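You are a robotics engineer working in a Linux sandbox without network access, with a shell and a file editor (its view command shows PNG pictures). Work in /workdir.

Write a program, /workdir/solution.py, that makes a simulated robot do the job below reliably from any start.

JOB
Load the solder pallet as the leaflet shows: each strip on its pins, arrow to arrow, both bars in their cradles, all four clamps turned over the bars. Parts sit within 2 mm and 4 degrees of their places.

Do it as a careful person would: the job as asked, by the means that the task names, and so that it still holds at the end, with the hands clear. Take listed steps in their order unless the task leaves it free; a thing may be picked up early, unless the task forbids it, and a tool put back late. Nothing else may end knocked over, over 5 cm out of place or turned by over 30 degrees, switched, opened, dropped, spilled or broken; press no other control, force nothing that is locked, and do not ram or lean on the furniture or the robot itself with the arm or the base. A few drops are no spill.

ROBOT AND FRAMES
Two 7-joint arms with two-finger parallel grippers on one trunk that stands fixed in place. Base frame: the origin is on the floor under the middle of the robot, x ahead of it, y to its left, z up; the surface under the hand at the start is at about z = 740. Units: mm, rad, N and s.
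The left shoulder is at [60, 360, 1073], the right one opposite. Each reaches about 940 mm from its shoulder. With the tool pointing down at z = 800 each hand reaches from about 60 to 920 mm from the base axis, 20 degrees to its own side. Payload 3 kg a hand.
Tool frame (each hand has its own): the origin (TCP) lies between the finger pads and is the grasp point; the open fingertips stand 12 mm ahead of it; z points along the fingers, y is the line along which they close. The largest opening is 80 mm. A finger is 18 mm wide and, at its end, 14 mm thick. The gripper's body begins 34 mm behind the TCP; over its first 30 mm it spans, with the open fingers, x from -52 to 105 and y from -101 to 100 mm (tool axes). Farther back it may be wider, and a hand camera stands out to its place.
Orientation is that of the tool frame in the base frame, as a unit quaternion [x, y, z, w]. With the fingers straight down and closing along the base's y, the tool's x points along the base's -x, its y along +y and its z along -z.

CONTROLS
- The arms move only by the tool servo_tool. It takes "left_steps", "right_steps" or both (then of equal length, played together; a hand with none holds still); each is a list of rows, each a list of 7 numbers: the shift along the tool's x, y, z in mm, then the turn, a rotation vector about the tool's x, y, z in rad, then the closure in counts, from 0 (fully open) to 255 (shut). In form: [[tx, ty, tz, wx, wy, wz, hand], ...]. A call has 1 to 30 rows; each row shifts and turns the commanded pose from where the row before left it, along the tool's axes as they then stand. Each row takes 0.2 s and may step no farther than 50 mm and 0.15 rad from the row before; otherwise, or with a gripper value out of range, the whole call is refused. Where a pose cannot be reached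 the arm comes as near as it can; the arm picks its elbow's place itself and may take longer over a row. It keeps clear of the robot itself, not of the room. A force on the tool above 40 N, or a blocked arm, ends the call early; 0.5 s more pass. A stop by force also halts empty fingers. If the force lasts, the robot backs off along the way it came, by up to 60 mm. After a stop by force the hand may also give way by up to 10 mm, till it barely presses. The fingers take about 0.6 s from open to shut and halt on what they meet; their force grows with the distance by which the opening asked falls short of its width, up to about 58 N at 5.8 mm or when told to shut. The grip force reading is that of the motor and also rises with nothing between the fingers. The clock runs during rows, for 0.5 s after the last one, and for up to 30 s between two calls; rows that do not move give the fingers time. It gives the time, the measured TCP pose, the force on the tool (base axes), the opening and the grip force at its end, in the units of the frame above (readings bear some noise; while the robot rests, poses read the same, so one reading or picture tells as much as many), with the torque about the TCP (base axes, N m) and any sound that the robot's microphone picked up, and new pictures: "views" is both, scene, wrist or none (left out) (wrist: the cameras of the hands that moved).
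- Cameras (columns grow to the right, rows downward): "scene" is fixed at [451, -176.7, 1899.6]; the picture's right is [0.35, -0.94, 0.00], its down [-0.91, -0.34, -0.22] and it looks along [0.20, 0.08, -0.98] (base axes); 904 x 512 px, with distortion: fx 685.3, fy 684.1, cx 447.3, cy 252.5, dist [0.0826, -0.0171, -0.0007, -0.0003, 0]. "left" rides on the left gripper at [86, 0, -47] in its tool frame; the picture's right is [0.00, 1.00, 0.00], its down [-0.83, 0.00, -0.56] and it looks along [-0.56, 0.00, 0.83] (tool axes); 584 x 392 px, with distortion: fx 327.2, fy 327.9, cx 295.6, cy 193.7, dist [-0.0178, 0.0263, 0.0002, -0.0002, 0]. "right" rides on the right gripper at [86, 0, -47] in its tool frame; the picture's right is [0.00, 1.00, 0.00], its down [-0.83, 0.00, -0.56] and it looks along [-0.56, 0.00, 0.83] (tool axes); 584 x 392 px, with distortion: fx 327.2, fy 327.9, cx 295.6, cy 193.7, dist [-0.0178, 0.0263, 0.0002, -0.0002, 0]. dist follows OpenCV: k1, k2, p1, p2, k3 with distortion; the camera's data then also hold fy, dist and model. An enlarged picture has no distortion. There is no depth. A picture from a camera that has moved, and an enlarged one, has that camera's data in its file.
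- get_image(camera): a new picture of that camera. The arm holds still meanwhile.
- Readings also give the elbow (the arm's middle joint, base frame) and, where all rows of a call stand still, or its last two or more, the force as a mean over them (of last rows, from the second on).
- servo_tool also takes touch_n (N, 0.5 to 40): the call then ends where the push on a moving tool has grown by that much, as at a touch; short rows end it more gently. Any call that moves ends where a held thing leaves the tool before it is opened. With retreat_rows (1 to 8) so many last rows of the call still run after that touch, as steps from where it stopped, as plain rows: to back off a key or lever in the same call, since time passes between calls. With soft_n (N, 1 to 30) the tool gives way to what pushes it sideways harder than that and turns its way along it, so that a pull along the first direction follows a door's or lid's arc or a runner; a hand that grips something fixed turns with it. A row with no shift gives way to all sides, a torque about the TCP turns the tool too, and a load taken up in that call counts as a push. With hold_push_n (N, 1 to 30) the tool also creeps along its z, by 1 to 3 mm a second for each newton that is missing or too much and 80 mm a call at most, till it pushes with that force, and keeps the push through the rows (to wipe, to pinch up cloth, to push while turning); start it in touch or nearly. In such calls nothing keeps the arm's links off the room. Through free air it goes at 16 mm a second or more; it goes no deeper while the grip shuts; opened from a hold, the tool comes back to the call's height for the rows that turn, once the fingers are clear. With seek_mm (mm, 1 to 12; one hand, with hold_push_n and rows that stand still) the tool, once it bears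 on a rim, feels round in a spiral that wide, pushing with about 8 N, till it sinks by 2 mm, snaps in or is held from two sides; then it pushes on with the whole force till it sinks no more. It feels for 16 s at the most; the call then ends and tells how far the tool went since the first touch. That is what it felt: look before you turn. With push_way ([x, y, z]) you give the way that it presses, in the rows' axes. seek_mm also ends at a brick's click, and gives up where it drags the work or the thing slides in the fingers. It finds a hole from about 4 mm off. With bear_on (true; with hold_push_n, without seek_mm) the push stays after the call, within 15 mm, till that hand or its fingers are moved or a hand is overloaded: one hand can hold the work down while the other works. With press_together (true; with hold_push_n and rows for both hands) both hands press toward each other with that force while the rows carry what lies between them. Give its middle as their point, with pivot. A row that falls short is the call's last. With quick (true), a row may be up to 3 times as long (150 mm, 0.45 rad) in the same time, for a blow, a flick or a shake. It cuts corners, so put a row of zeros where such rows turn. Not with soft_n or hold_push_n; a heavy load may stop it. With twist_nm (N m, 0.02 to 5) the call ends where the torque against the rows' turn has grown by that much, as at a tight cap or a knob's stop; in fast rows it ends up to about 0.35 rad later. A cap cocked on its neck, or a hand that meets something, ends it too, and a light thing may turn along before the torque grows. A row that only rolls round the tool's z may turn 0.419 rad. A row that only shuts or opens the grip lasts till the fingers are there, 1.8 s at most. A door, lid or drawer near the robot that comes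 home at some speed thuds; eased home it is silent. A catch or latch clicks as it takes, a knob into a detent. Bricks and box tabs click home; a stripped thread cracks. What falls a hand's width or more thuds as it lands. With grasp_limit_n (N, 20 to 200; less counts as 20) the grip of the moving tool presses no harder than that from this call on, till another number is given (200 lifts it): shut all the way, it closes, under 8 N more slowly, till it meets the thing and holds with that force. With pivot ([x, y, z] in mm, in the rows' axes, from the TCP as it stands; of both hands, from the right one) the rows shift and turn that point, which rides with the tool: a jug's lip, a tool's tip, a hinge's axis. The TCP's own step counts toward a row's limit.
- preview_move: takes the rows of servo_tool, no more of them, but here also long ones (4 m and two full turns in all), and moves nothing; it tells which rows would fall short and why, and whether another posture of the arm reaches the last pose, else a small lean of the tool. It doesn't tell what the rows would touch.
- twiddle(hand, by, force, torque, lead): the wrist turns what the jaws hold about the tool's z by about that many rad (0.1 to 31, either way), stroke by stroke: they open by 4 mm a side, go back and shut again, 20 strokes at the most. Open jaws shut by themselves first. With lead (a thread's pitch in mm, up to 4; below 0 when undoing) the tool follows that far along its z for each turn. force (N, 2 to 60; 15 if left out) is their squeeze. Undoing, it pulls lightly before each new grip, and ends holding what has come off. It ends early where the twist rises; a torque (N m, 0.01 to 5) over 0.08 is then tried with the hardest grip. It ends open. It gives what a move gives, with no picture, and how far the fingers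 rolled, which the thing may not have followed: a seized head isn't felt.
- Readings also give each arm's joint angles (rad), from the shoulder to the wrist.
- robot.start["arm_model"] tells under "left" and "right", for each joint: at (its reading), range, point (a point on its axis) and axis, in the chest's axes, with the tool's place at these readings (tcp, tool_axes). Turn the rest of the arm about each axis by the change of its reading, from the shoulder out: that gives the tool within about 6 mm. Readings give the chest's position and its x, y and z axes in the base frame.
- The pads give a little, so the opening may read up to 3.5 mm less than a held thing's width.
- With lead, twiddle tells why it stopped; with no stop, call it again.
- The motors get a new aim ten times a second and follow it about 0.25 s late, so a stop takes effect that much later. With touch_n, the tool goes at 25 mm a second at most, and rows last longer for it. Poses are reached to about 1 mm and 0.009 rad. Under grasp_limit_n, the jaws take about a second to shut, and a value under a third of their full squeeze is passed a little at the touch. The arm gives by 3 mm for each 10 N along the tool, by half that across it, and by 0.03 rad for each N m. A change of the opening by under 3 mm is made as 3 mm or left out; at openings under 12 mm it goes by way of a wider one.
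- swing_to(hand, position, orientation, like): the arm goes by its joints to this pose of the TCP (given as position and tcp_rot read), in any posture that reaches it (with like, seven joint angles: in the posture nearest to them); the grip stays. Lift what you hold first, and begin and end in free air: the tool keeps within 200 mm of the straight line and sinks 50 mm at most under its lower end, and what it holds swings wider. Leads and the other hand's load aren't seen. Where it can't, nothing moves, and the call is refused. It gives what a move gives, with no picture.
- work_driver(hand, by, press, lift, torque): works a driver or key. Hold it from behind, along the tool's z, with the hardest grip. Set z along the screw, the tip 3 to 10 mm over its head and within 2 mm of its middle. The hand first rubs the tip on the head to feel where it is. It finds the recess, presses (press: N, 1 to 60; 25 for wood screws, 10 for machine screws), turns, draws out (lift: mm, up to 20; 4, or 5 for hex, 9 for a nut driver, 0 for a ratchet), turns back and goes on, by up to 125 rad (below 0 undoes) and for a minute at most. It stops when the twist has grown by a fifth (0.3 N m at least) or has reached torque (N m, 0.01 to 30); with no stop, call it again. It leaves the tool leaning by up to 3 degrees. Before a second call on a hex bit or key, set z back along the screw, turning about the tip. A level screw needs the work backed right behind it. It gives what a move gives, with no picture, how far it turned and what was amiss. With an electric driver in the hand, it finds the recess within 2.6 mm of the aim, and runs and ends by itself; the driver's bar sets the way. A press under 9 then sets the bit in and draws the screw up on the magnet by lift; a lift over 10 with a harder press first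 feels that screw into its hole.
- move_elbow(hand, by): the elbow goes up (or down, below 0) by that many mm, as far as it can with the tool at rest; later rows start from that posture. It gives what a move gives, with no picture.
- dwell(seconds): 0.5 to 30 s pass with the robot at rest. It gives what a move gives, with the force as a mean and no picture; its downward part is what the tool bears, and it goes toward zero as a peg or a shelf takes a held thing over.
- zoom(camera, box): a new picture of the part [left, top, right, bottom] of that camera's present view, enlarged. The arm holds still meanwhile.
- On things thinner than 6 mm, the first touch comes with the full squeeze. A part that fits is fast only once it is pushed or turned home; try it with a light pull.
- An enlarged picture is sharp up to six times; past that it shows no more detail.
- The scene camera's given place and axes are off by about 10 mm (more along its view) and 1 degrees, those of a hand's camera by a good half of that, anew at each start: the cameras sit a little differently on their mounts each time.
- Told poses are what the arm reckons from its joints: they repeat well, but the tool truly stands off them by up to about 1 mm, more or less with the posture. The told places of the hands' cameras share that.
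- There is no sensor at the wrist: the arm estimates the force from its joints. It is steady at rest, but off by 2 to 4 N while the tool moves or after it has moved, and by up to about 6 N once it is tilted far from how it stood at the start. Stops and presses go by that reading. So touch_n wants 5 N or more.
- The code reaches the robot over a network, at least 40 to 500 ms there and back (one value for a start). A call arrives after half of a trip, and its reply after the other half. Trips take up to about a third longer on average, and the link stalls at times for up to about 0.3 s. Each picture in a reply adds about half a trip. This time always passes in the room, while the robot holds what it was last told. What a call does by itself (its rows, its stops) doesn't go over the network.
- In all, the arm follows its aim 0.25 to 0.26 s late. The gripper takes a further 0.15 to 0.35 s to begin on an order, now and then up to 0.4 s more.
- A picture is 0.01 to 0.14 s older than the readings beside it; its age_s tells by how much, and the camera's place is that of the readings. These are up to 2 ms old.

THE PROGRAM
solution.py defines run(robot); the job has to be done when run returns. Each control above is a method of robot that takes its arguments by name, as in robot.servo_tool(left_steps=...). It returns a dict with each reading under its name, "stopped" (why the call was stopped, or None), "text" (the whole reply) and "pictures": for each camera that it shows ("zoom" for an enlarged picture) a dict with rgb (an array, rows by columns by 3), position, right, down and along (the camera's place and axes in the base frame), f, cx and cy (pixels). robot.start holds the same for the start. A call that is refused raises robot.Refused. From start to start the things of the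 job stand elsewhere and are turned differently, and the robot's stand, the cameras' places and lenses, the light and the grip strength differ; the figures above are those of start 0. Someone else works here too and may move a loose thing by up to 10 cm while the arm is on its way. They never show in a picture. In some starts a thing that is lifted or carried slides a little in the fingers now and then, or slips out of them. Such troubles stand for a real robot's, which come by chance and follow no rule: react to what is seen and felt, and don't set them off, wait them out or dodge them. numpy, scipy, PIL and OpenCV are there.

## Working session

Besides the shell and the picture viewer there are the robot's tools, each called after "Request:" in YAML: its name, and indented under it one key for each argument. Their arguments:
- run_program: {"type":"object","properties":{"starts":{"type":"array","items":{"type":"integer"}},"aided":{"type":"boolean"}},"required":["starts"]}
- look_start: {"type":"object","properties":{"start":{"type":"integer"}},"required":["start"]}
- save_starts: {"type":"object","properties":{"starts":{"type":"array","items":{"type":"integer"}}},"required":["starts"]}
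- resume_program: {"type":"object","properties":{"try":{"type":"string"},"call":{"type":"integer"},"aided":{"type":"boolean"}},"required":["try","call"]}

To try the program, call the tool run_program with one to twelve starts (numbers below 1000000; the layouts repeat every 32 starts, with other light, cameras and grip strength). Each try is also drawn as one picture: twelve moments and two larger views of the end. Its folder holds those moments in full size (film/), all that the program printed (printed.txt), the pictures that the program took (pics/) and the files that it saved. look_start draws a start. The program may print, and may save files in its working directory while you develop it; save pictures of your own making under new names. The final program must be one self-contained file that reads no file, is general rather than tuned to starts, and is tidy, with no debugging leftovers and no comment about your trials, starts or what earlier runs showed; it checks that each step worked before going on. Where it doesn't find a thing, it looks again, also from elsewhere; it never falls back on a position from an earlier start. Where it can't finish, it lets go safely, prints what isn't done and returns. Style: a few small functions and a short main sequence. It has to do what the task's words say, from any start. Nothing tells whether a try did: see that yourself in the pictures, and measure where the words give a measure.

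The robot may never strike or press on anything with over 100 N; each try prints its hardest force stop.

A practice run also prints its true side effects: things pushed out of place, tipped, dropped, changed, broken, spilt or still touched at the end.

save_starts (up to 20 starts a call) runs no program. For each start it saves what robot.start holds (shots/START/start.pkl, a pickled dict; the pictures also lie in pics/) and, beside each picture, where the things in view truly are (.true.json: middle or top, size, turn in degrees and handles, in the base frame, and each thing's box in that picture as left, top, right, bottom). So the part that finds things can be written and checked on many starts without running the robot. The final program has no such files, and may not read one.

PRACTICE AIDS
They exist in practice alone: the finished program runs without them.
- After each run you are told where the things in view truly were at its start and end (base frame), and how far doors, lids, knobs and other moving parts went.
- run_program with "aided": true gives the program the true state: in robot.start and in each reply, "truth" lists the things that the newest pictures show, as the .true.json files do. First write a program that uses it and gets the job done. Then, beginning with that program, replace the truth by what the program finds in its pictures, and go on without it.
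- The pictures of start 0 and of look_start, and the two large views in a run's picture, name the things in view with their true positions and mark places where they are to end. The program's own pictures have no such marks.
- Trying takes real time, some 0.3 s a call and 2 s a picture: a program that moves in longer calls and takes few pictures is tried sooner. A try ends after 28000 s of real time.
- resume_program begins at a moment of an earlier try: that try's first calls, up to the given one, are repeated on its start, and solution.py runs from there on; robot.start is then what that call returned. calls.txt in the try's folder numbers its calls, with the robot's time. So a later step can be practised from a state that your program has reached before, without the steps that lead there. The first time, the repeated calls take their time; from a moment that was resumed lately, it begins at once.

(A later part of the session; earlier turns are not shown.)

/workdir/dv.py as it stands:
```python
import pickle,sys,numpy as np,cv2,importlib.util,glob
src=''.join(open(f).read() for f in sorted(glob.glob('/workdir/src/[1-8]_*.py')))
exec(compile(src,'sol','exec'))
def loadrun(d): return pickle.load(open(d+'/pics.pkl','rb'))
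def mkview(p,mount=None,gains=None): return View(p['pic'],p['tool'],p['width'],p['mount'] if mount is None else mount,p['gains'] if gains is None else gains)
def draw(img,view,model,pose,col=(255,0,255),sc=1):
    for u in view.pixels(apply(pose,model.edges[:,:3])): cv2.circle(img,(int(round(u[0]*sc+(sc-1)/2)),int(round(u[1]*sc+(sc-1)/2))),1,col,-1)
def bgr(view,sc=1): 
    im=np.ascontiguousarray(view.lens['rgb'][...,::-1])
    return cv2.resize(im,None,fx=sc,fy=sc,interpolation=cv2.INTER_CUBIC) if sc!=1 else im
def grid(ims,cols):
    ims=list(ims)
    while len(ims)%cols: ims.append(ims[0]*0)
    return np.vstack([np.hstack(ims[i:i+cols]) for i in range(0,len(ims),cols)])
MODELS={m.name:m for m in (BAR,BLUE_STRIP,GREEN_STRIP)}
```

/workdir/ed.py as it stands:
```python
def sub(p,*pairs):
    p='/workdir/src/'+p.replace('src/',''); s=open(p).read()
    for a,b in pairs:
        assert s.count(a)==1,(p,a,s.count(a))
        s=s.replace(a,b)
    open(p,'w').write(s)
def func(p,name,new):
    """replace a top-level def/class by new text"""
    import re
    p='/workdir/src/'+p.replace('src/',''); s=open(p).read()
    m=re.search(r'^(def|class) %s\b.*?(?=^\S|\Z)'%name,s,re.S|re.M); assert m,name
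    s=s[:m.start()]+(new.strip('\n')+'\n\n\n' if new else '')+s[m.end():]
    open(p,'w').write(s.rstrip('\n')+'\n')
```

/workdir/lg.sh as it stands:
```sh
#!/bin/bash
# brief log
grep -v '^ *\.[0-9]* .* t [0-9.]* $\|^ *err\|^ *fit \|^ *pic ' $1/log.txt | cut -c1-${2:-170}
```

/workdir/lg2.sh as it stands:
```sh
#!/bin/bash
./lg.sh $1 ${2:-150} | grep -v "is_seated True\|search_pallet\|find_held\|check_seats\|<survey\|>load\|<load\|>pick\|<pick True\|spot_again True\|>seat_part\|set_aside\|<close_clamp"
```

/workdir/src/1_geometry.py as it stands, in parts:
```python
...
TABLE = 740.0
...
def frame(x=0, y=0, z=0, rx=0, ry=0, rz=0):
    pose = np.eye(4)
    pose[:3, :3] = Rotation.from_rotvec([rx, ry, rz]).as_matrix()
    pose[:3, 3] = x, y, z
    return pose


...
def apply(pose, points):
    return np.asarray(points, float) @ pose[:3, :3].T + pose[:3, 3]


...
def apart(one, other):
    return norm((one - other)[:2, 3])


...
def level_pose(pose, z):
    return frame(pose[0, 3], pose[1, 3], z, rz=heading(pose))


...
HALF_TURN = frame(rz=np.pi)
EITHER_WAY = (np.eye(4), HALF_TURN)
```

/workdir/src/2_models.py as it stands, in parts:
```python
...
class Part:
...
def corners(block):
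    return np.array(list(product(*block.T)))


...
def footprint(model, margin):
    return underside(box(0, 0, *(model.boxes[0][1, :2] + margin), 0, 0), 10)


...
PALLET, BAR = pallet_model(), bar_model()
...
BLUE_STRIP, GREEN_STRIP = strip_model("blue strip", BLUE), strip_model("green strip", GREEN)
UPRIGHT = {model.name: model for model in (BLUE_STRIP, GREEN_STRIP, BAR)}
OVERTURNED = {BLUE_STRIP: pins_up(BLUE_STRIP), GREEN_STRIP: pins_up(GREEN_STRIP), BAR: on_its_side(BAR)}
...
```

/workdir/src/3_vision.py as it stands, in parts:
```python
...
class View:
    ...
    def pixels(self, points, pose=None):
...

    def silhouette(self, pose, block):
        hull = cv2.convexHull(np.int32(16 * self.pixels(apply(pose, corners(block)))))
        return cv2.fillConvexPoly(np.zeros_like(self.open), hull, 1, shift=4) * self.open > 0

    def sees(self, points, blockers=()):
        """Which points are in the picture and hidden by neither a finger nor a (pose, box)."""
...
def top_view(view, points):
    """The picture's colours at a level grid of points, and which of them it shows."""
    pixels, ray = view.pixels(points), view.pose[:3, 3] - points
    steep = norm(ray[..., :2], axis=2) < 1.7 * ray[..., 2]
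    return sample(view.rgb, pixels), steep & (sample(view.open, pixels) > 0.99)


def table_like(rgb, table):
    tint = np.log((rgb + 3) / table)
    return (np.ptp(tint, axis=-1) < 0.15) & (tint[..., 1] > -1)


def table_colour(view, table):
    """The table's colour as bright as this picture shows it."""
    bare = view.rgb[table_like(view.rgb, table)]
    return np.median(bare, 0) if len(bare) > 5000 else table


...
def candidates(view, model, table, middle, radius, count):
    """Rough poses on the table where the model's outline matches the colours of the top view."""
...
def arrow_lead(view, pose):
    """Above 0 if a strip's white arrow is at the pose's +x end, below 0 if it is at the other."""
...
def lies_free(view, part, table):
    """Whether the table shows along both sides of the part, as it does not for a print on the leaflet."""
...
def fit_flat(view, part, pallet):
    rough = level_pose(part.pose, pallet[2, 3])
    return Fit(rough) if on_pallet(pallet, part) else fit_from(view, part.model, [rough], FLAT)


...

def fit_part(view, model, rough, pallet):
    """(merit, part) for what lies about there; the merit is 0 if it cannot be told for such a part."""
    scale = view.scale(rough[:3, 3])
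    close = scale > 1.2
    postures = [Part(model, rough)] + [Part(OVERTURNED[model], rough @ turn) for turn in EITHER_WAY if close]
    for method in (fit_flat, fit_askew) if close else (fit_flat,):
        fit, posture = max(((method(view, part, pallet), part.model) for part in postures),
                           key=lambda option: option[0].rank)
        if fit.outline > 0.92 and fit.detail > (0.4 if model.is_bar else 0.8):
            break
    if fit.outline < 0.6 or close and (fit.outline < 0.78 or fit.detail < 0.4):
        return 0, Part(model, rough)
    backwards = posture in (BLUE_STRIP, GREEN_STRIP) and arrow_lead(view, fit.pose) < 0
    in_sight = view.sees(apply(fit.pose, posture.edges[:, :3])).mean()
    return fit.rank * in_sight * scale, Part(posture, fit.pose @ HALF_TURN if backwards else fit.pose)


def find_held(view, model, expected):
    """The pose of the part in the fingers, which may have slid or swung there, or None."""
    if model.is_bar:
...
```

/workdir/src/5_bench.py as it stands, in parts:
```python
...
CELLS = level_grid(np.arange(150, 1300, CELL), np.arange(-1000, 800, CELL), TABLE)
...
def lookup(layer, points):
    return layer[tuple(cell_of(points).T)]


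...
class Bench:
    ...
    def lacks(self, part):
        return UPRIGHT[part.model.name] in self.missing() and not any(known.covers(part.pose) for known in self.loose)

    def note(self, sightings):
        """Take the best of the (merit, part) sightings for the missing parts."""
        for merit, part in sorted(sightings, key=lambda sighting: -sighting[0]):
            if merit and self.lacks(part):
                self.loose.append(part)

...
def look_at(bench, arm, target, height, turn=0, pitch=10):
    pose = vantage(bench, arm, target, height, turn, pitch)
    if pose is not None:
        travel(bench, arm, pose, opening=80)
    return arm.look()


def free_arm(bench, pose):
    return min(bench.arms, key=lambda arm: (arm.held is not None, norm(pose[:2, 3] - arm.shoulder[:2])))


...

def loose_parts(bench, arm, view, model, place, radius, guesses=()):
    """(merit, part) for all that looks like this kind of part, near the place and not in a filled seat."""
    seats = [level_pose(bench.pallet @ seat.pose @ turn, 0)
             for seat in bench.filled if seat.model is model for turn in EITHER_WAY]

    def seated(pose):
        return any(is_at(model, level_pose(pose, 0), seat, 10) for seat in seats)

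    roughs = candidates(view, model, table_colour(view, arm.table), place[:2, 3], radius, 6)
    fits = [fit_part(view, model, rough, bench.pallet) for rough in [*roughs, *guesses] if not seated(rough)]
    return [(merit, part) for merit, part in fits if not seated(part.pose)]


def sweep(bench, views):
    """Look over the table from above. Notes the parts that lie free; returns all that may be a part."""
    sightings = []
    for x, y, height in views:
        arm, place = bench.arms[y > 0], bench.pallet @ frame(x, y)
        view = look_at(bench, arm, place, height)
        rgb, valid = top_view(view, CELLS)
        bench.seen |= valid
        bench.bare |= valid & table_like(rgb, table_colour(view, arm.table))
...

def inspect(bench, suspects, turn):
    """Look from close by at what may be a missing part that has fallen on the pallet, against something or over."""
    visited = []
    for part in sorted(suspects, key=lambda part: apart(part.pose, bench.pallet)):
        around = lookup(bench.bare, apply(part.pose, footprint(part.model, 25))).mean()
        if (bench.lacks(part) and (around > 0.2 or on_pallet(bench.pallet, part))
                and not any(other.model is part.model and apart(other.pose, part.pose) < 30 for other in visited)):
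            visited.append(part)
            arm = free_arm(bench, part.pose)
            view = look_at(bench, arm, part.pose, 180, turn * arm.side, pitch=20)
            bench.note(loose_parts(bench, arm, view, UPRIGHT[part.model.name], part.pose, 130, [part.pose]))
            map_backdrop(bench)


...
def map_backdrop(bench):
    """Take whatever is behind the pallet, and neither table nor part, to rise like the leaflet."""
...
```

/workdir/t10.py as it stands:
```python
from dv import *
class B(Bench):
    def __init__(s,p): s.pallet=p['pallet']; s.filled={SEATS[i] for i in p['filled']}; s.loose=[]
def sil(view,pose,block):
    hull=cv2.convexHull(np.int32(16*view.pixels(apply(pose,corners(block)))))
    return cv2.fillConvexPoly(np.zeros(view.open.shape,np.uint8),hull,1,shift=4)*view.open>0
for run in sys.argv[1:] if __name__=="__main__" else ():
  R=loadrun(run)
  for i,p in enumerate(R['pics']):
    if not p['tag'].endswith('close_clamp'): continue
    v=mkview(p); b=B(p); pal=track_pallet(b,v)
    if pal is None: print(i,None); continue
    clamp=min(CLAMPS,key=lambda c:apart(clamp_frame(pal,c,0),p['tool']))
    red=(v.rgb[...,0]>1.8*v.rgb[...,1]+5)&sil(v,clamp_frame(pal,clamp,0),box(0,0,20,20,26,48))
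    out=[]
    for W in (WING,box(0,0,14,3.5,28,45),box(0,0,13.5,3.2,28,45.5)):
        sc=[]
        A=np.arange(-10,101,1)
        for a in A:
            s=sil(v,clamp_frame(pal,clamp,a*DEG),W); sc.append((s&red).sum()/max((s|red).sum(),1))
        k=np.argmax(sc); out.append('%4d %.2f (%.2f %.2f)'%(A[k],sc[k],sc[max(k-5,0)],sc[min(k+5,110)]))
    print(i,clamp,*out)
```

Request:
run_program:
  starts: [18,19]

```text
start 18: the program ran to its end; ended at 1164 s after 355 calls; force stops 0; side effects: none; picture: runs/026_start18/film.png
truly, at the start (base frame, mm): green socket strip middle [624.0, -69.0, 748.0], turned -127.0 degrees; green socket strip middle [852.0, -524.0, 748.0], turned 11.0 degrees; green socket strip middle [607.0, 79.0, 748.0], turned -63.0 degrees; blue socket strip middle [568.0, -590.0, 748.0], turned 162.0 degrees; blue socket strip middle [729.0, -53.0, 748.0], turned 19.0 degrees; blue socket strip middle [708.0, -503.0, 748.0], turned -131.0 degrees; hold-down bar middle [487.0, -5.0, 749.0], turned -105.0 degrees; hold-down bar middle [738.0, -686.0, 749.0], turned 8.0 degrees; front right turn clamp middle [608.0, -389.0, 774.0], turned to 0.0 degrees (shut 0.0, open 90.0); back right turn clamp middle [728.0, -389.0, 774.0], turned to 0.0 degrees (shut 0.0, open 90.0); black solder pallet middle [665.0, -270.0, 752.0], turned -90.0 degrees; front left turn clamp middle [608.0, -151.0, 774.0], turned to 0.0 degrees (shut 0.0, open 90.0); back left turn clamp middle [728.0, -151.0, 774.0], turned to 0.0 degrees (shut 0.0, open 90.0); leaflet middle [973.0, -190.0, 873.0], turned -99.0 degrees
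truly, at the end (base frame, mm): green socket strip middle [605.0, -212.0, 751.0], turned -90.0 degrees; green socket strip middle [605.0, -328.0, 751.0], turned -90.0 degrees; green socket strip middle [606.0, -270.0, 751.0], turned -90.0 degrees; blue socket strip middle [726.0, -328.0, 751.0], turned -90.0 degrees; blue socket strip middle [725.0, -212.0, 751.0], turned -90.0 degrees; blue socket strip middle [725.0, -270.0, 751.0], turned -90.0 degrees; hold-down bar middle [716.0, 66.0, 747.0], turned 165.0 degrees; hold-down bar middle [725.0, -270.0, 769.0], turned 90.0 degrees; front right turn clamp middle [608.0, -389.0, 774.0], turned to 0.0 degrees (shut 0.0, open 90.0); sealed lead carton middle [742.0, 666.0, 1000.0], turned -87.0 degrees; back right turn clamp middle [728.0, -389.0, 774.0], turned to 0.0 degrees (shut 0.0, open 90.0); black solder pallet middle [665.0, -270.0, 752.0], turned -90.0 degrees
truly, parts that move: front right turn clamp turns from 0 (shut) to 90 (open) degrees: 0 at the start, 0 to 0 on the way, 0 at the end; back right turn clamp turns from 0 (shut) to 90 (open) degrees: 0 at the start, 0 to 0 on the way, 0 at the end; front left turn clamp turns from 0 (shut) to 90 (open) degrees: 0 at the start, 0 to 0 on the way, 0 at the end; back left turn clamp turns from 0 (shut) to 90 (open) degrees: 0 at the start, 0 to 0 on the way, 0 at the end
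Stopped: a bar could not be put in its place
Not done: a bar is not in its place; a clamp is not turned over its bar; a clamp is not turned over its bar; a clamp is not turned over its bar; a clamp is not turned over its bar

start 19: the program ran to its end; ended at 1430 s after 467 calls; force stops 0; side effects: none; picture: runs/026_start19/film.png
truly, at the start (base frame, mm): green socket strip middle [502.0, -217.0, 748.0], turned -172.0 degrees; green socket strip middle [638.0, -532.0, 748.0], turned 166.0 degrees; green socket strip middle [637.0, -31.0, 748.0], turned 97.0 degrees; blue socket strip middle [571.0, -508.0, 748.0], turned 176.0 degrees; blue socket strip middle [488.0, -80.0, 748.0], turned -2.0 degrees; blue socket strip middle [492.0, -344.0, 748.0], turned -11.0 degrees; hold-down bar middle [606.0, 182.0, 749.0], turned -162.0 degrees; hold-down bar middle [835.0, -580.0, 749.0], turned -168.0 degrees; front right turn clamp middle [608.0, -389.0, 774.0], turned to 0.0 degrees (shut 0.0, open 90.0); front left turn clamp middle [608.0, -151.0, 774.0], turned to 0.0 degrees (shut 0.0, open 90.0); black solder pallet middle [665.0, -270.0, 752.0], turned -90.0 degrees; back right turn clamp middle [728.0, -389.0, 774.0], turned to 0.0 degrees (shut 0.0, open 90.0); back left turn clamp middle [728.0, -151.0, 774.0], turned to 0.0 degrees (shut 0.0, open 90.0)
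truly, at the end (base frame, mm): green socket strip middle [606.0, -212.0, 751.0], turned -90.0 degrees; green socket strip middle [605.0, -328.0, 751.0], turned -90.0 degrees; green socket strip middle [605.0, -270.0, 751.0], turned -90.0 degrees; blue socket strip middle [725.0, -270.0, 751.0], turned -90.0 degrees; blue socket strip middle [725.0, -328.0, 751.0], turned -90.0 degrees; blue socket strip middle [726.0, -212.0, 751.0], turned -90.0 degrees; hold-down bar middle [659.0, 50.0, 747.0], turned -174.0 degrees; hold-down bar middle [725.0, -271.0, 769.0], turned -90.0 degrees; front right turn clamp middle [608.0, -389.0, 774.0], turned to 0.0 degrees (shut 0.0, open 90.0); sealed lead carton middle [742.0, 666.0, 1000.0], turned -87.0 degrees; back right turn clamp middle [728.0, -390.0, 774.0], turned to 0.0 degrees (shut 0.0, open 90.0); black solder pallet middle [665.0, -270.0, 752.0], turned -90.0 degrees
truly, parts that move: front right turn clamp turns from 0 (shut) to 90 (open) degrees: 0 at the start, 0 to 0 on the way, 0 at the end; front left turn clamp turns from 0 (shut) to 90 (open) degrees: 0 at the start, 0 to 0 on the way, 0 at the end; back right turn clamp turns from 0 (shut) to 90 (open) degrees: 0 at the start, 0 to 0 on the way, 0 at the end; back left turn clamp turns from 0 (shut) to 90 (open) degrees: 0 at the start, 0 to 0 on the way, 0 at the end
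Stopped: a bar could not be put in its place
Not done: a bar is not in its place; a clamp is not turned over its bar; a clamp is not turned over its bar; a clamp is not turned over its bar; a clamp is not turned over its bar
```

```bash
cd /workdir && for r in 18 19; do ./lg2.sh runs/026_start$r 160 | awk '/TOSS 6/{f=1} f' | grep -v "track_pallet\|slide\|>sweep\|<sweep\|>survey\|is_seated\|noted missing" | cut -c1-150 | head -34; echo; done
```

```text
  TOSS 6
      noted bar[739.3 -684.7 739.9 h8.1 t0.0] missing bar
    noted barOVER[836.7 -321.2 758.7 h72.9 t17.9] missing
  <plan Carry(right bar[739.3 -684.7 739.9 h8.1 t0.0] [-36.0 0.0 18.0 h0.0 t0.0] w14 c0.0 None) 0.0s
  <seat_part True 1.2s
  <plan Drag(right barOVER[836.7 -321.2 758.7 h72.9 t17.9] [836.4 -351.6 790.9 h142.9 t15.0] [-14.7 -47.8 -0.0 h0.0 t0.0]) 0.1s
  >drag  Drag(right barOVER[836.7 -321.2 758.7 h72.9 t17.9] [836.4 -351.6 790.9 h142.9 t15.0] [-14.7 -47.8 -0.0 h0.0 t0.0])
    <spot_again False 8.4s
      noted barOVER[712.4 -228.5 778.1 h89.9 t6.3] missing
  <drag None 30.8s
  <plan Carry(right barOVER[712.4 -228.5 778.1 h89.9 t6.3] [-60.0 0.0 15.0 h0.0 t0.0] w19 c0.0 None) 0.0s
    <spot_again False 7.4s
      noted bar[1013.8 -322.1 739.9 h175.7 t0.0] missing
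  <pick False 61.4s
  <plan None 0.1s
    noted bar[960.4 -390.2 739.9 h166.5 t0.0] missing
  <plan None 0.3s
    noted barOVER[882.1 -332.9 752.8 h85.7 t23.4] missing
  <plan Drag(right barOVER[882.1 -332.9 752.8 h85.7 t23.4] [889.6 -334.1 780.1 h-178.1 t28.0] [-50.0 -1.6 -0.0 h0.0 t0.0]) 0.0s
  >drag  Drag(right barOVER[882.1 -332.9 752.8 h85.7 t23.4] [889.6 -334.1 780.1 h-178.1 t28.0] [-50.0 -1.6 -0.0 h0.0 t0.0])
    <spot_again False 5.4s
      noted bar[1027.2 -411.9 739.9 h167.5 t0.0] missing
  <drag None 61.3s
  <plan None 0.3s
END bar[1027.2 -411.9 739.9 h167.5 t0.0]

  TOSS 6
  .189 r [800.0 -589.3 875.9 h11.9 t0.3] w 0.00 F [-1.0, 1.1, -1.4] j [-0.5, 1.0, 0.4, 1.1, -0.4, 1.1, -0.4] t 399.20 STOP stopped in row 9 (right han
      noted bar[605.9 181.5 739.3 h18.5 t0.0] bar[834.9 -581.7 739.3 h11.9 t0.0] missing
  <plan Carry(right bar[834.9 -581.7 739.3 h11.9 t0.0] [-36.0 0.0 18.0 h0.0 t0.0] w14 c0.0 None) 0.0s
  <seat_part True 0.4s
  <plan Carry(right bar[605.9 181.5 739.3 h18.5 t0.0] [-36.0 0.0 18.0 h0.0 t0.0] w14 c0.0 None) 0.0s
  TOSS 7
    noted barOVER[723.2 -268.8 761.4 h-95.0 t17.3] missing
  <plan None 0.1s
    noted barOVER[887.7 -151.1 743.6 h89.4 t32.0] missing
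  <plan Drag(right barOVER[887.7 -151.1 743.6 h89.4 t32.0] [897.1 -150.2 769.9 h-165.8 t28.0] [-66.2 -44.9 -0.0 h0.0 t0.0]) 0.1s
  >drag  Drag(right barOVER[887.7 -151.1 743.6 h89.4 t32.0] [897.1 -150.2 769.9 h-165.8 t28.0] [-66.2 -44.9 -0.0 h0.0 t0.0])
    <spot_again False 7.7s
      noted barOVER[859.9 -107.6 771.2 h73.2 t25.8] missing
  <drag None 100.6s
  <plan Drag(right barOVER[859.9 -107.6 771.2 h73.2 t25.8] [862.3 -130.9 806.4 h-162.5 t15.0] [-19.1 -46.2 -0.0 h0.0 t0.0]) 0.0s
  >drag  Drag(right barOVER[859.9 -107.6 771.2 h73.2 t25.8] [862.3 -130.9 806.4 h-162.5 t15.0] [-19.1 -46.2 -0.0 h0.0 t0.0])
    <spot_again False 0.7s
      noted barOVER[888.5 -126.4 742.2 h-89.9 t30.3] missing
  <drag None 66.7s
  <plan Drag(right barOVER[888.5 -126.4 742.2 h-89.9 t30.3] [897.7 -156.3 769.6 h175.7 t28.0] [-64.9 -46.7 -0.0 h0.0 t0.0]) 0.1s
  >drag  Drag(right barOVER[888.5 -126.4 742.2 h-89.9 t30.3] [897.7 -156.3 769.6 h175.7 t28.0] [-64.9 -46.7 -0.0 h0.0 t0.0])
    <spot_again False 6.6s
      noted barOVER[735.9 -260.9 745.1 h-87.6 t8.9] missing
  <drag None 22.8s
  <plan None 0.1s
    noted barOVER[858.7 -103.5 771.5 h73.0 t25.4] missing
  <plan Drag(right barOVER[858.7 -103.5 771.5 h73.0 t25.4] [861.0 -126.7 806.8 h-162.2 t15.0] [-18.9 -46.3 -0.0 h0.0 t0.0]) 0.0s
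  >drag  Drag(right barOVER[858.7 -103.5 771.5 h73.0 t25.4] [861.0 -126.7 806.8 h-162.2 t15.0] [-18.9 -46.3 -0.0 h0.0 t0.0])
    <spot_again False 0.7s
      noted bar[718.2 -266.3 768.2 h92.0 t2.7] missing
  <drag None 20.7s
  <plan Carry(right bar[718.2 -266.3 768.2 h92.0 t2.7] [-36.0 0.0 25.2 h0.0 t0.0] w14 c10.0 None) 0.0s
    <spot_again False 6.2s
```

```bash
cd /workdir && grep "pic \|noted\|TOSS\|sweep" runs/026_start18/log.txt | awk '/TOSS 6/{f=1} f' | cut -c1-70 | sed 's/  */ /g' | head -34 | tr '\n' ' '; echo; grep "pic \|noted\|TOSS\|sweep" runs/026_start19/log.txt | awk '/TOSS 7/{f=1} f' | cut -c1-70 | sed 's/  */ /g' | head -34 | tr '\n' ' '
```

```text
 TOSS 6  pic 48  pic 49  pic 50  >sweep ((0 -350 400) (0 -120 400) (0 120 400) (0 350 400))  pic 51  pic 52  pic 53  pic 54  noted bar[739.3 -684.7 739.9 h8.1 t0.0] missing bar  <sweep (bar[739.3 -684.7 739.9 h8.1 t0.0] bar[853.1 -864.1 740.0 h  pic 55  noted missing bar  pic 56  noted missing bar  pic 57  noted missing bar  pic 58  noted barOVER[836.7 -321.2 758.7 h72.9 t17.9] missing  pic 59  pic 60  pic 61  pic 62  pic 63  pic 64  pic 65  pic 66  pic 67  >sweep ((0 -350 400) (0 -120 400) (0 120 400) (0 350 400))  pic 68  pic 69  pic 70  pic 71  noted missing bar 
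 TOSS 7  pic 69  pic 70  pic 71  >sweep ((0 -350 400) (0 -120 400) (0 120 400) (0 350 400))  pic 72  pic 73  pic 74  pic 75  noted missing bar  <sweep (bar[905.0 -371.2 740.0 h92.0 t0.0] bar[857.0 -867.2 740.0   pic 76  noted barOVER[723.2 -268.8 761.4 h-95.0 t17.3] missing  pic 77  pic 78  pic 79  >sweep ((0 -350 400) (0 -120 400) (0 120 400) (0 350 400))  pic 80  pic 81  pic 82  pic 83  noted missing bar  <sweep (bar[906.9 -389.4 740.0 h92.0 t0.0] bar[868.9 -867.4 740.0   pic 84  noted missing bar  pic 85  noted missing bar  pic 86  noted missing bar  pic 87  noted missing bar  pic 88  noted missing bar  pic 89 
```

```bash
cd /workdir && python3 t28.py 026_start18:54,55:ba 026_start18:58:ba:836,-321,73 026_start19:75:ba 026_start19:76:ba:723,-268,-95 026_start18:56:ba
```

```text
026_start18 54 - 0.5s
026_start18 55 0.1s
026_start18 58 OVER m0.47 o0.81 d0.35 (835.1 -296.6 z24.2 h-107 t21) - - - OVER m0.54 o0.83 d0.95 (876.4 -333.0 z18.0 h84 t24) - 18.2s
026_start19 75 - 0.5s
026_start19 76 UP m1.96 o0.99 d0.64 (725.1 -272.5 z18.6 h91 t1) 3.1s
026_start18 56 - - - - - 5.8s
```

View /workdir/pics/t6.png

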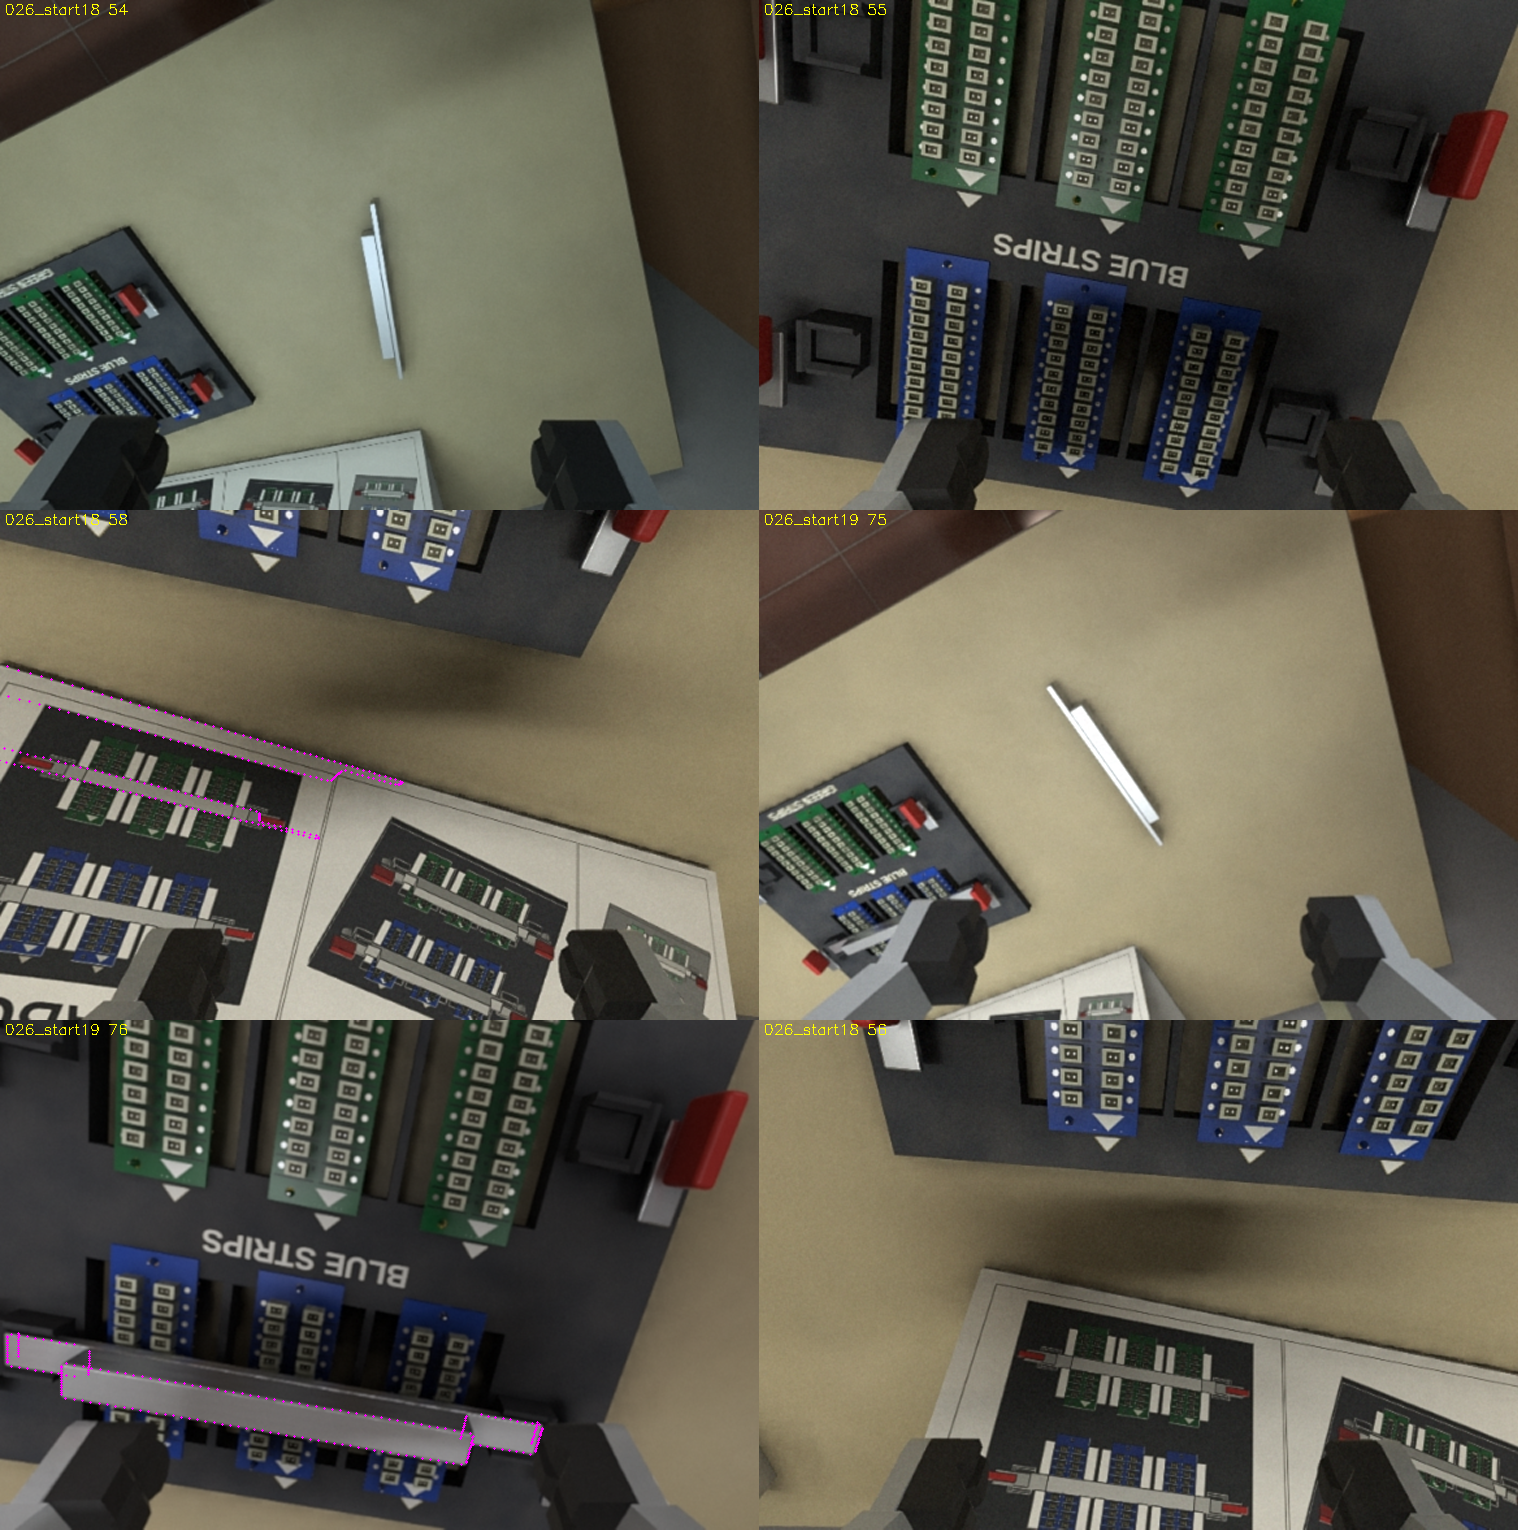

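```bash
cd /workdir && cat > t34.py <<'EOF'
# far sightings of bars that pass lies_free in the toss runs
from dv import *
from t10 import B
ims=[]
for run,true in (('026_start18',[(716,66),(738,-686)]),('026_start19',[(659,50),(606,182),(835,-580)])):
    R=loadrun('runs/'+run); n=0
    for i,p in enumerate(R['pics']):
        if not p['tag'].endswith('sweep/look_at') or i<45: continue
        n+=1
        if n>26: break
        v=mkview(p); c=v.pose; t=c[:3,3]+c[:3,2]*(c[2,3]-TABLE)/-c[2,2]
        for r in candidates(v,BAR,table_colour(v,p['table']),t[:2],380,6):
            for m,tn in ((BAR,np.eye(4)),(OVERTURNED[BAR],np.eye(4)),(OVERTURNED[BAR],HALF_TURN)):
                f=fit_flat(v,Part(m,r@tn),p['pallet']); q=Part(m,f.pose)
                if f.outline>0.6 and lies_free(v,q,p['table']):
                    ok=min(norm(f.pose[:2,3]-x) for x in true)<12
                    print(run[-2:],i,'UP  ' if m is BAR else 'OVER',ok,f.pose[:2,3].round(),'%.2f %.2f sight %.2f'%(f.outline,f.detail,v.sees(apply(f.pose,m.edges[:,:3])).mean()))
                    if not ok: im=bgr(v,1.3); draw(im,v,m,f.pose,sc=1.3); ims.append(im)
cv2.imwrite('pics/t6.png',grid(ims[:4],2))
EOF
python3 t34.py
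```

```text
18 51 UP   True [ 739. -685.] 0.99 0.92 sight 1.00
18 51 OVER False [ 977. -666.] 0.68 0.63 sight 1.00
18 52 UP   True [ 741. -684.] 0.99 0.87 sight 0.87
18 53 OVER True [717.  64.] 1.00 1.00 sight 1.00
18 53 OVER False [687.  72.] 0.73 0.65 sight 0.94
18 54 OVER True [716.  64.] 1.00 1.00 sight 1.00
18 54 OVER True [716.  65.] 0.72 0.53 sight 1.00
18 68 OVER False [ 978. -666.] 0.68 0.53 sight 1.00
18 70 OVER True [716.  64.] 1.00 1.00 sight 1.00
18 70 OVER False [686.  72.] 0.72 0.65 sight 0.95
18 71 OVER True [716.  64.] 1.00 1.00 sight 1.00
18 71 OVER True [716.  65.] 0.72 0.55 sight 1.00
18 77 OVER False [ 978. -666.] 0.69 0.63 sight 1.00
18 77 OVER False [ 977. -635.] 0.66 0.79 sight 1.00
18 79 OVER True [717.  64.] 1.00 1.00 sight 1.00
18 79 OVER False [686.  73.] 0.72 0.68 sight 0.95
18 80 OVER True [716.  64.] 1.00 1.00 sight 1.00
18 80 OVER True [716.  65.] 0.73 0.53 sight 1.00
18 88 OVER False [ 977. -666.] 0.68 0.50 sight 1.00
18 90 OVER True [717.  64.] 1.00 1.00 sight 1.00
18 90 OVER True [717.  64.] 0.72 0.47 sight 1.00
18 91 OVER True [716.  64.] 1.00 1.00 sight 1.00
18 91 OVER True [716.  64.] 0.72 0.53 sight 1.00
18 98 OVER False [ 977. -635.] 0.66 0.61 sight 0.94
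18 100 OVER True [717.  64.] 1.00 1.00 sight 1.00
18 100 OVER True [717.  64.] 0.72 0.55 sight 1.00
18 101 OVER True [716.  64.] 1.00 1.00 sight 1.00
18 101 OVER True [716.  64.] 0.72 0.53 sight 1.00
18 111 OVER False [ 977. -666.] 0.68 0.55 sight 1.00
18 113 OVER True [717.  64.] 1.00 1.00 sight 1.00
18 113 OVER True [716.  64.] 0.72 0.50 sight 1.00
18 114 OVER True [716.  64.] 1.00 1.00 sight 1.00
18 114 OVER True [716.  65.] 0.72 0.55 sight 1.00
19 46 UP   True [ 835. -581.] 0.98 0.80 sight 1.00
19 47 UP   True [ 836. -581.] 0.99 0.83 sight 1.00
19 49 UP   True [606. 182.] 0.97 0.86 sight 1.00
19 61 UP   True [ 835. -582.] 0.98 0.80 sight 1.00
19 62 UP   True [ 836. -582.] 0.99 0.82 sight 1.00
19 64 UP   True [606. 182.] 0.99 0.77 sight 1.00
19 74 OVER True [659.  50.] 1.00 1.00 sight 1.00
19 74 OVER False [628.  46.] 0.74 0.48 sight 0.89
19 75 OVER True [659.  49.] 1.00 1.00 sight 1.00
19 75 OVER True [658.  49.] 0.79 0.74 sight 1.00
19 82 OVER True [659.  49.] 1.00 1.00 sight 1.00
19 82 OVER False [628.  46.] 0.74 0.48 sight 0.91
19 83 OVER True [659.  49.] 1.00 1.00 sight 1.00
19 83 OVER True [659.  49.] 0.77 0.61 sight 1.00
19 96 OVER True [659.  49.] 1.00 1.00 sight 1.00
19 96 OVER False [627.  46.] 0.73 0.42 sight 0.90
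19 97 OVER True [659.  49.] 1.00 1.00 sight 1.00
19 97 OVER True [659.  49.] 0.81 0.55 sight 1.00
19 111 OVER True [659.  49.] 1.00 1.00 sight 1.00
19 111 OVER True [659.  49.] 0.72 0.55 sight 1.00
19 112 OVER True [659.  49.] 1.00 1.00 sight 1.00
19 112 OVER True [658.  49.] 0.80 0.71 sight 1.00
```

View /workdir/pics/t6.png

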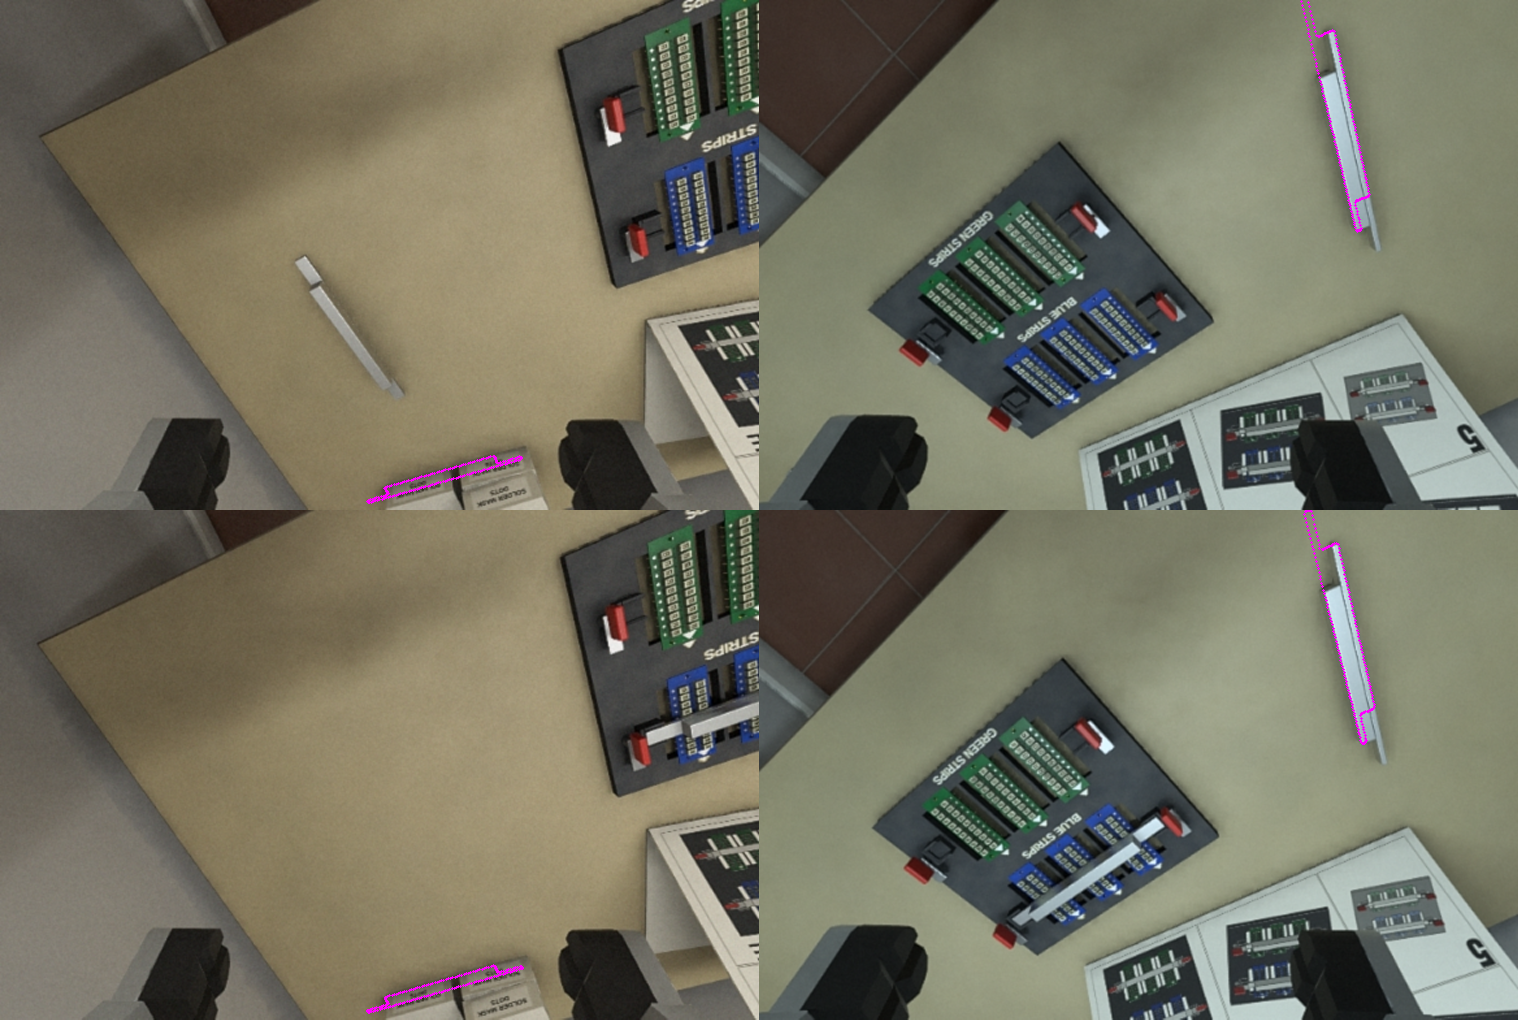

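```bash
cd /workdir && python3 - <<'EOF'
from ed import *
func('3_vision.py','fit_part','''def fit_part(view, model, rough, pallet):
    """(merit, part) for what lies about there; the merit is 0 if it cannot be told for such a part."""
    scale = view.scale(rough[:3, 3])
    close = scale > 1.2
    postures = [Part(model, rough)]
    if close or model.is_bar:
        postures += [Part(OVERTURNED[model], rough @ turn) for turn in EITHER_WAY]
    for method in (fit_flat, fit_askew) if close else (fit_flat,):
        fit, posture = max(((method(view, part, pallet), part.model) for part in postures),
                           key=lambda option: option[0].rank)
        if fit.outline > 0.92 and fit.detail > (0.4 if model.is_bar else 0.8):
            break
    least_outline, least_detail = (0.87, 0.35) if model.is_bar else (0.78, 0.6) if close else (0.6, 0)
    if fit.outline < least_outline or fit.detail < least_detail:
        return 0, Part(model, rough)
    backwards = posture in (BLUE_STRIP, GREEN_STRIP) and arrow_lead(view, fit.pose) < 0
    in_sight = view.sees(apply(fit.pose, posture.edges[:, :3])).mean()
    return fit.rank * in_sight * scale, Part(posture, fit.pose @ HALF_TURN if backwards else fit.pose)
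''')
sub('3_vision.py',('''    def silhouette(self, pose, block):
        hull = cv2.convexHull(np.int32(16 * self.pixels(apply(pose, corners(block)))))
        return cv2.fillConvexPoly(np.zeros_like(self.open), hull, 1, shift=4) * self.open > 0
''','''    def silhouette(self, pose, *blocks):
        mask = np.zeros_like(self.open)
        for block in blocks:
            cv2.fillConvexPoly(mask, cv2.convexHull(np.int32(16 * self.pixels(apply(pose, corners(block))))), 1, shift=4)
        return mask * self.open > 0
'''))
f='5_bench.py'
func(f,'loose_parts','''def loose_parts(bench, arm, view, model, place, radius, guesses=()):
    """(merit, part) for all that looks like this kind of part, near the place and not in a filled seat."""
    seats = [view.silhouette(bench.pallet @ seat.pose, *model.boxes) for seat in bench.filled if seat.model is model]

    def seated(part):
        shape = view.silhouette(part.pose, *part.model.boxes)
        return any((shape & seat).sum() > 0.7 * shape.sum() for seat in seats)

    roughs = candidates(view, model, table_colour(view, arm.table), place[:2, 3], radius, 6) + list(guesses)
    fits = [fit_part(view, model, rough, bench.pallet) for rough in roughs if not seated(Part(model, rough))]
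    return [(merit, part) for merit, part in fits if not seated(part)]


def in_the_open(bench, part):
    """Whether mostly table or pallet surrounds the part, as it does not for a print on the leaflet."""
    half = part.model.boxes[0][1, :2]
    around = footprint(part.model, 28)
    around = apply(level_pose(part.pose, TABLE), around[(abs(around[:, :2]) > half + 12).any(1)])
    over_pallet = (abs(apply(inv(bench.pallet), around)[:, :2]) < PALLET.boxes[0][1, :2] + 5).all(1)
    return (lookup(bench.bare, around) | over_pallet).mean() > 0.65
''')
func(f,'inspect','''def inspect(bench, suspects, turn):
    """Look from close by at what may be a missing part that has fallen on the pallet, against something or over."""
    visited = []
    for part in sorted(suspects, key=lambda part: apart(part.pose, bench.pallet)):
        if (bench.lacks(part) and in_the_open(bench, part)
                and not any(other.model is part.model and apart(other.pose, part.pose) < 30 for other in visited)):
            visited.append(part)
            arm = free_arm(bench, part.pose)
            view = look_at(bench, arm, part.pose, 180, turn * arm.side, pitch=20)
            sightings = loose_parts(bench, arm, view, UPRIGHT[part.model.name], part.pose, 130, [part.pose])
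            bench.note([sighting for sighting in sightings if in_the_open(bench, sighting[1])])
            map_backdrop(bench)
''')
EOF
cat > t35.py <<'EOF'
# in_the_open for all sweep suspects of a run's last survey
from dv import *
from t10 import B
for run in sys.argv[1:]:
    R=loadrun('runs/'+run); P=[(i,p) for i,p in enumerate(R['pics']) if p['tag'].endswith('sweep/look_at')]
    P=P[:4] if run[:3]!='026' else P[4:8]
    b=B(P[0][1]); b.bare=np.zeros(CELLS.shape[:2],bool); S=[]
    for i,p in P:
        v=mkview(p); c=v.pose; t=c[:3,3]+c[:3,2]*(c[2,3]-TABLE)/-c[2,2]
        rgb,valid=top_view(v,CELLS); b.bare|=valid&table_like(rgb,table_colour(v,p['table']))
        class A: table=p['table']
        for m in MODELS.values(): S+=[(mm,lies_free(v,q,p['table']),q) for mm,q in loose_parts(b,A,v,m,frame(*t),380)]
    print(run,b.pallet[:2,3].round(),len(S),'sighted but not open:',[(q.model.name[:2],q.pose[:2,3].round().tolist(),bool(f),round(m,1)) for m,f,q in S if m and not in_the_open(b,q)])
    print('    open suspects:',[(q.model.name[:2],q.pose[:2,3].round().tolist(),round(float(m),1)) for m,f,q in S if not (m and f) and in_the_open(b,q)])
EOF
python3 t35.py 026_start18 026_start19 025_start15 025_start16 024_start128 021_start142 | sed 's/np.float64//g; s/\.0\b//g'
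```

```text
026_start18 [ 666. -270.] 25 sighted but not open: []
    open suspects: [('ba', [978, -655], 0), ('ba', [902, -42], 0), ('ba', [672, -246], 0), ('bl', [718, -266], 0)]
026_start19 [ 665. -271.] 28 sighted but not open: []
    open suspects: [('ba', [987, -11], 0.1), ('ba', [650, -264], 0), ('ba', [910, -419], 0.3), ('ba', [665, -208], 0), ('ba', [553, -302], 0), ('ba', [673, -246], 0), ('bl', [695, -244], 0)]
025_start15 [716. -69.] 38 sighted but not open: []
    open suspects: [('ba', [1029, -439], 0), ('bl', [753, -451], 0), ('gr', [823, -279], 0), ('ba', [830, -104], 0), ('ba', [604, -130], 0), ('bl', [842, 146], 0), ('gr', [824, -280], 0), ('ba', [661, 183], 0), ('ba', [829, -33], 0), ('ba', [723, -41], 0)]
025_start16 [ 615. -169.] 37 sighted but not open: []
    open suspects: [('ba', [926, -541], 0), ('gr', [686, -399], 0), ('ba', [608, -4], 0), ('ba', [502, -209], 0), ('bl', [730, 41], 0), ('gr', [716, 183], 0), ('gr', [687, -400], 0.2), ('ba', [621, -145], 0), ('bl', [420, -145], 0.1), ('gr', [513, 33], 0), ('gr', [715, 183], 0)]
024_start128 [ 714. -121.] 43 sighted but not open: []
    open suspects: [('ba', [1025, -509], 0), ('gr', [797, -393], 0), ('ba', [828, -121], 0), ('bl', [766, -271], 0), ('gr', [766, -271], 0), ('ba', [828, -151], 0), ('ba', [724, -91], 0), ('bl', [840, -15], 0), ('gr', [840, -15], 0)]
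021_start142 [ 665. -271.] 38 sighted but not open: []
    open suspects: [('ba', [976, -660], 0), ('bl', [728, -270], 0), ('bl', [727, -271], 0), ('ba', [880, -456], 0.2), ('ba', [779, -307], 0), ('ba', [555, -331], 0), ('bl', [727, -275], 0), ('gr', [764, 200], 0.1), ('ba', [555, -241], 0), ('gr', [767, -29], 0)]
```

```bash
cd /workdir && cat > t36.py <<'EOF'
from dv import *
ims=[]
for run in sys.argv[1:]:
    R=loadrun('runs/'+run); im=np.zeros((*R['bare'].shape,3),np.uint8); im[R['bare']]=(120,170,190); im[...,2]=np.maximum(im[...,2],np.clip((R['backdrop']-TABLE)*3,0,255).astype(np.uint8)); im[...,0][R['backdrop']>TABLE]//=2
    im=np.ascontiguousarray(im[::-1,::-1]); cv2.putText(im,run,(4,14),0,0.5,(0,255,255),1); ims.append(im)
cv2.imwrite('pics/t6.png',grid(ims,2))
EOF
python3 t36.py 026_start18 026_start19 025_start15 025_start16 024_start128 021_start142
```

```text
(no output)
```

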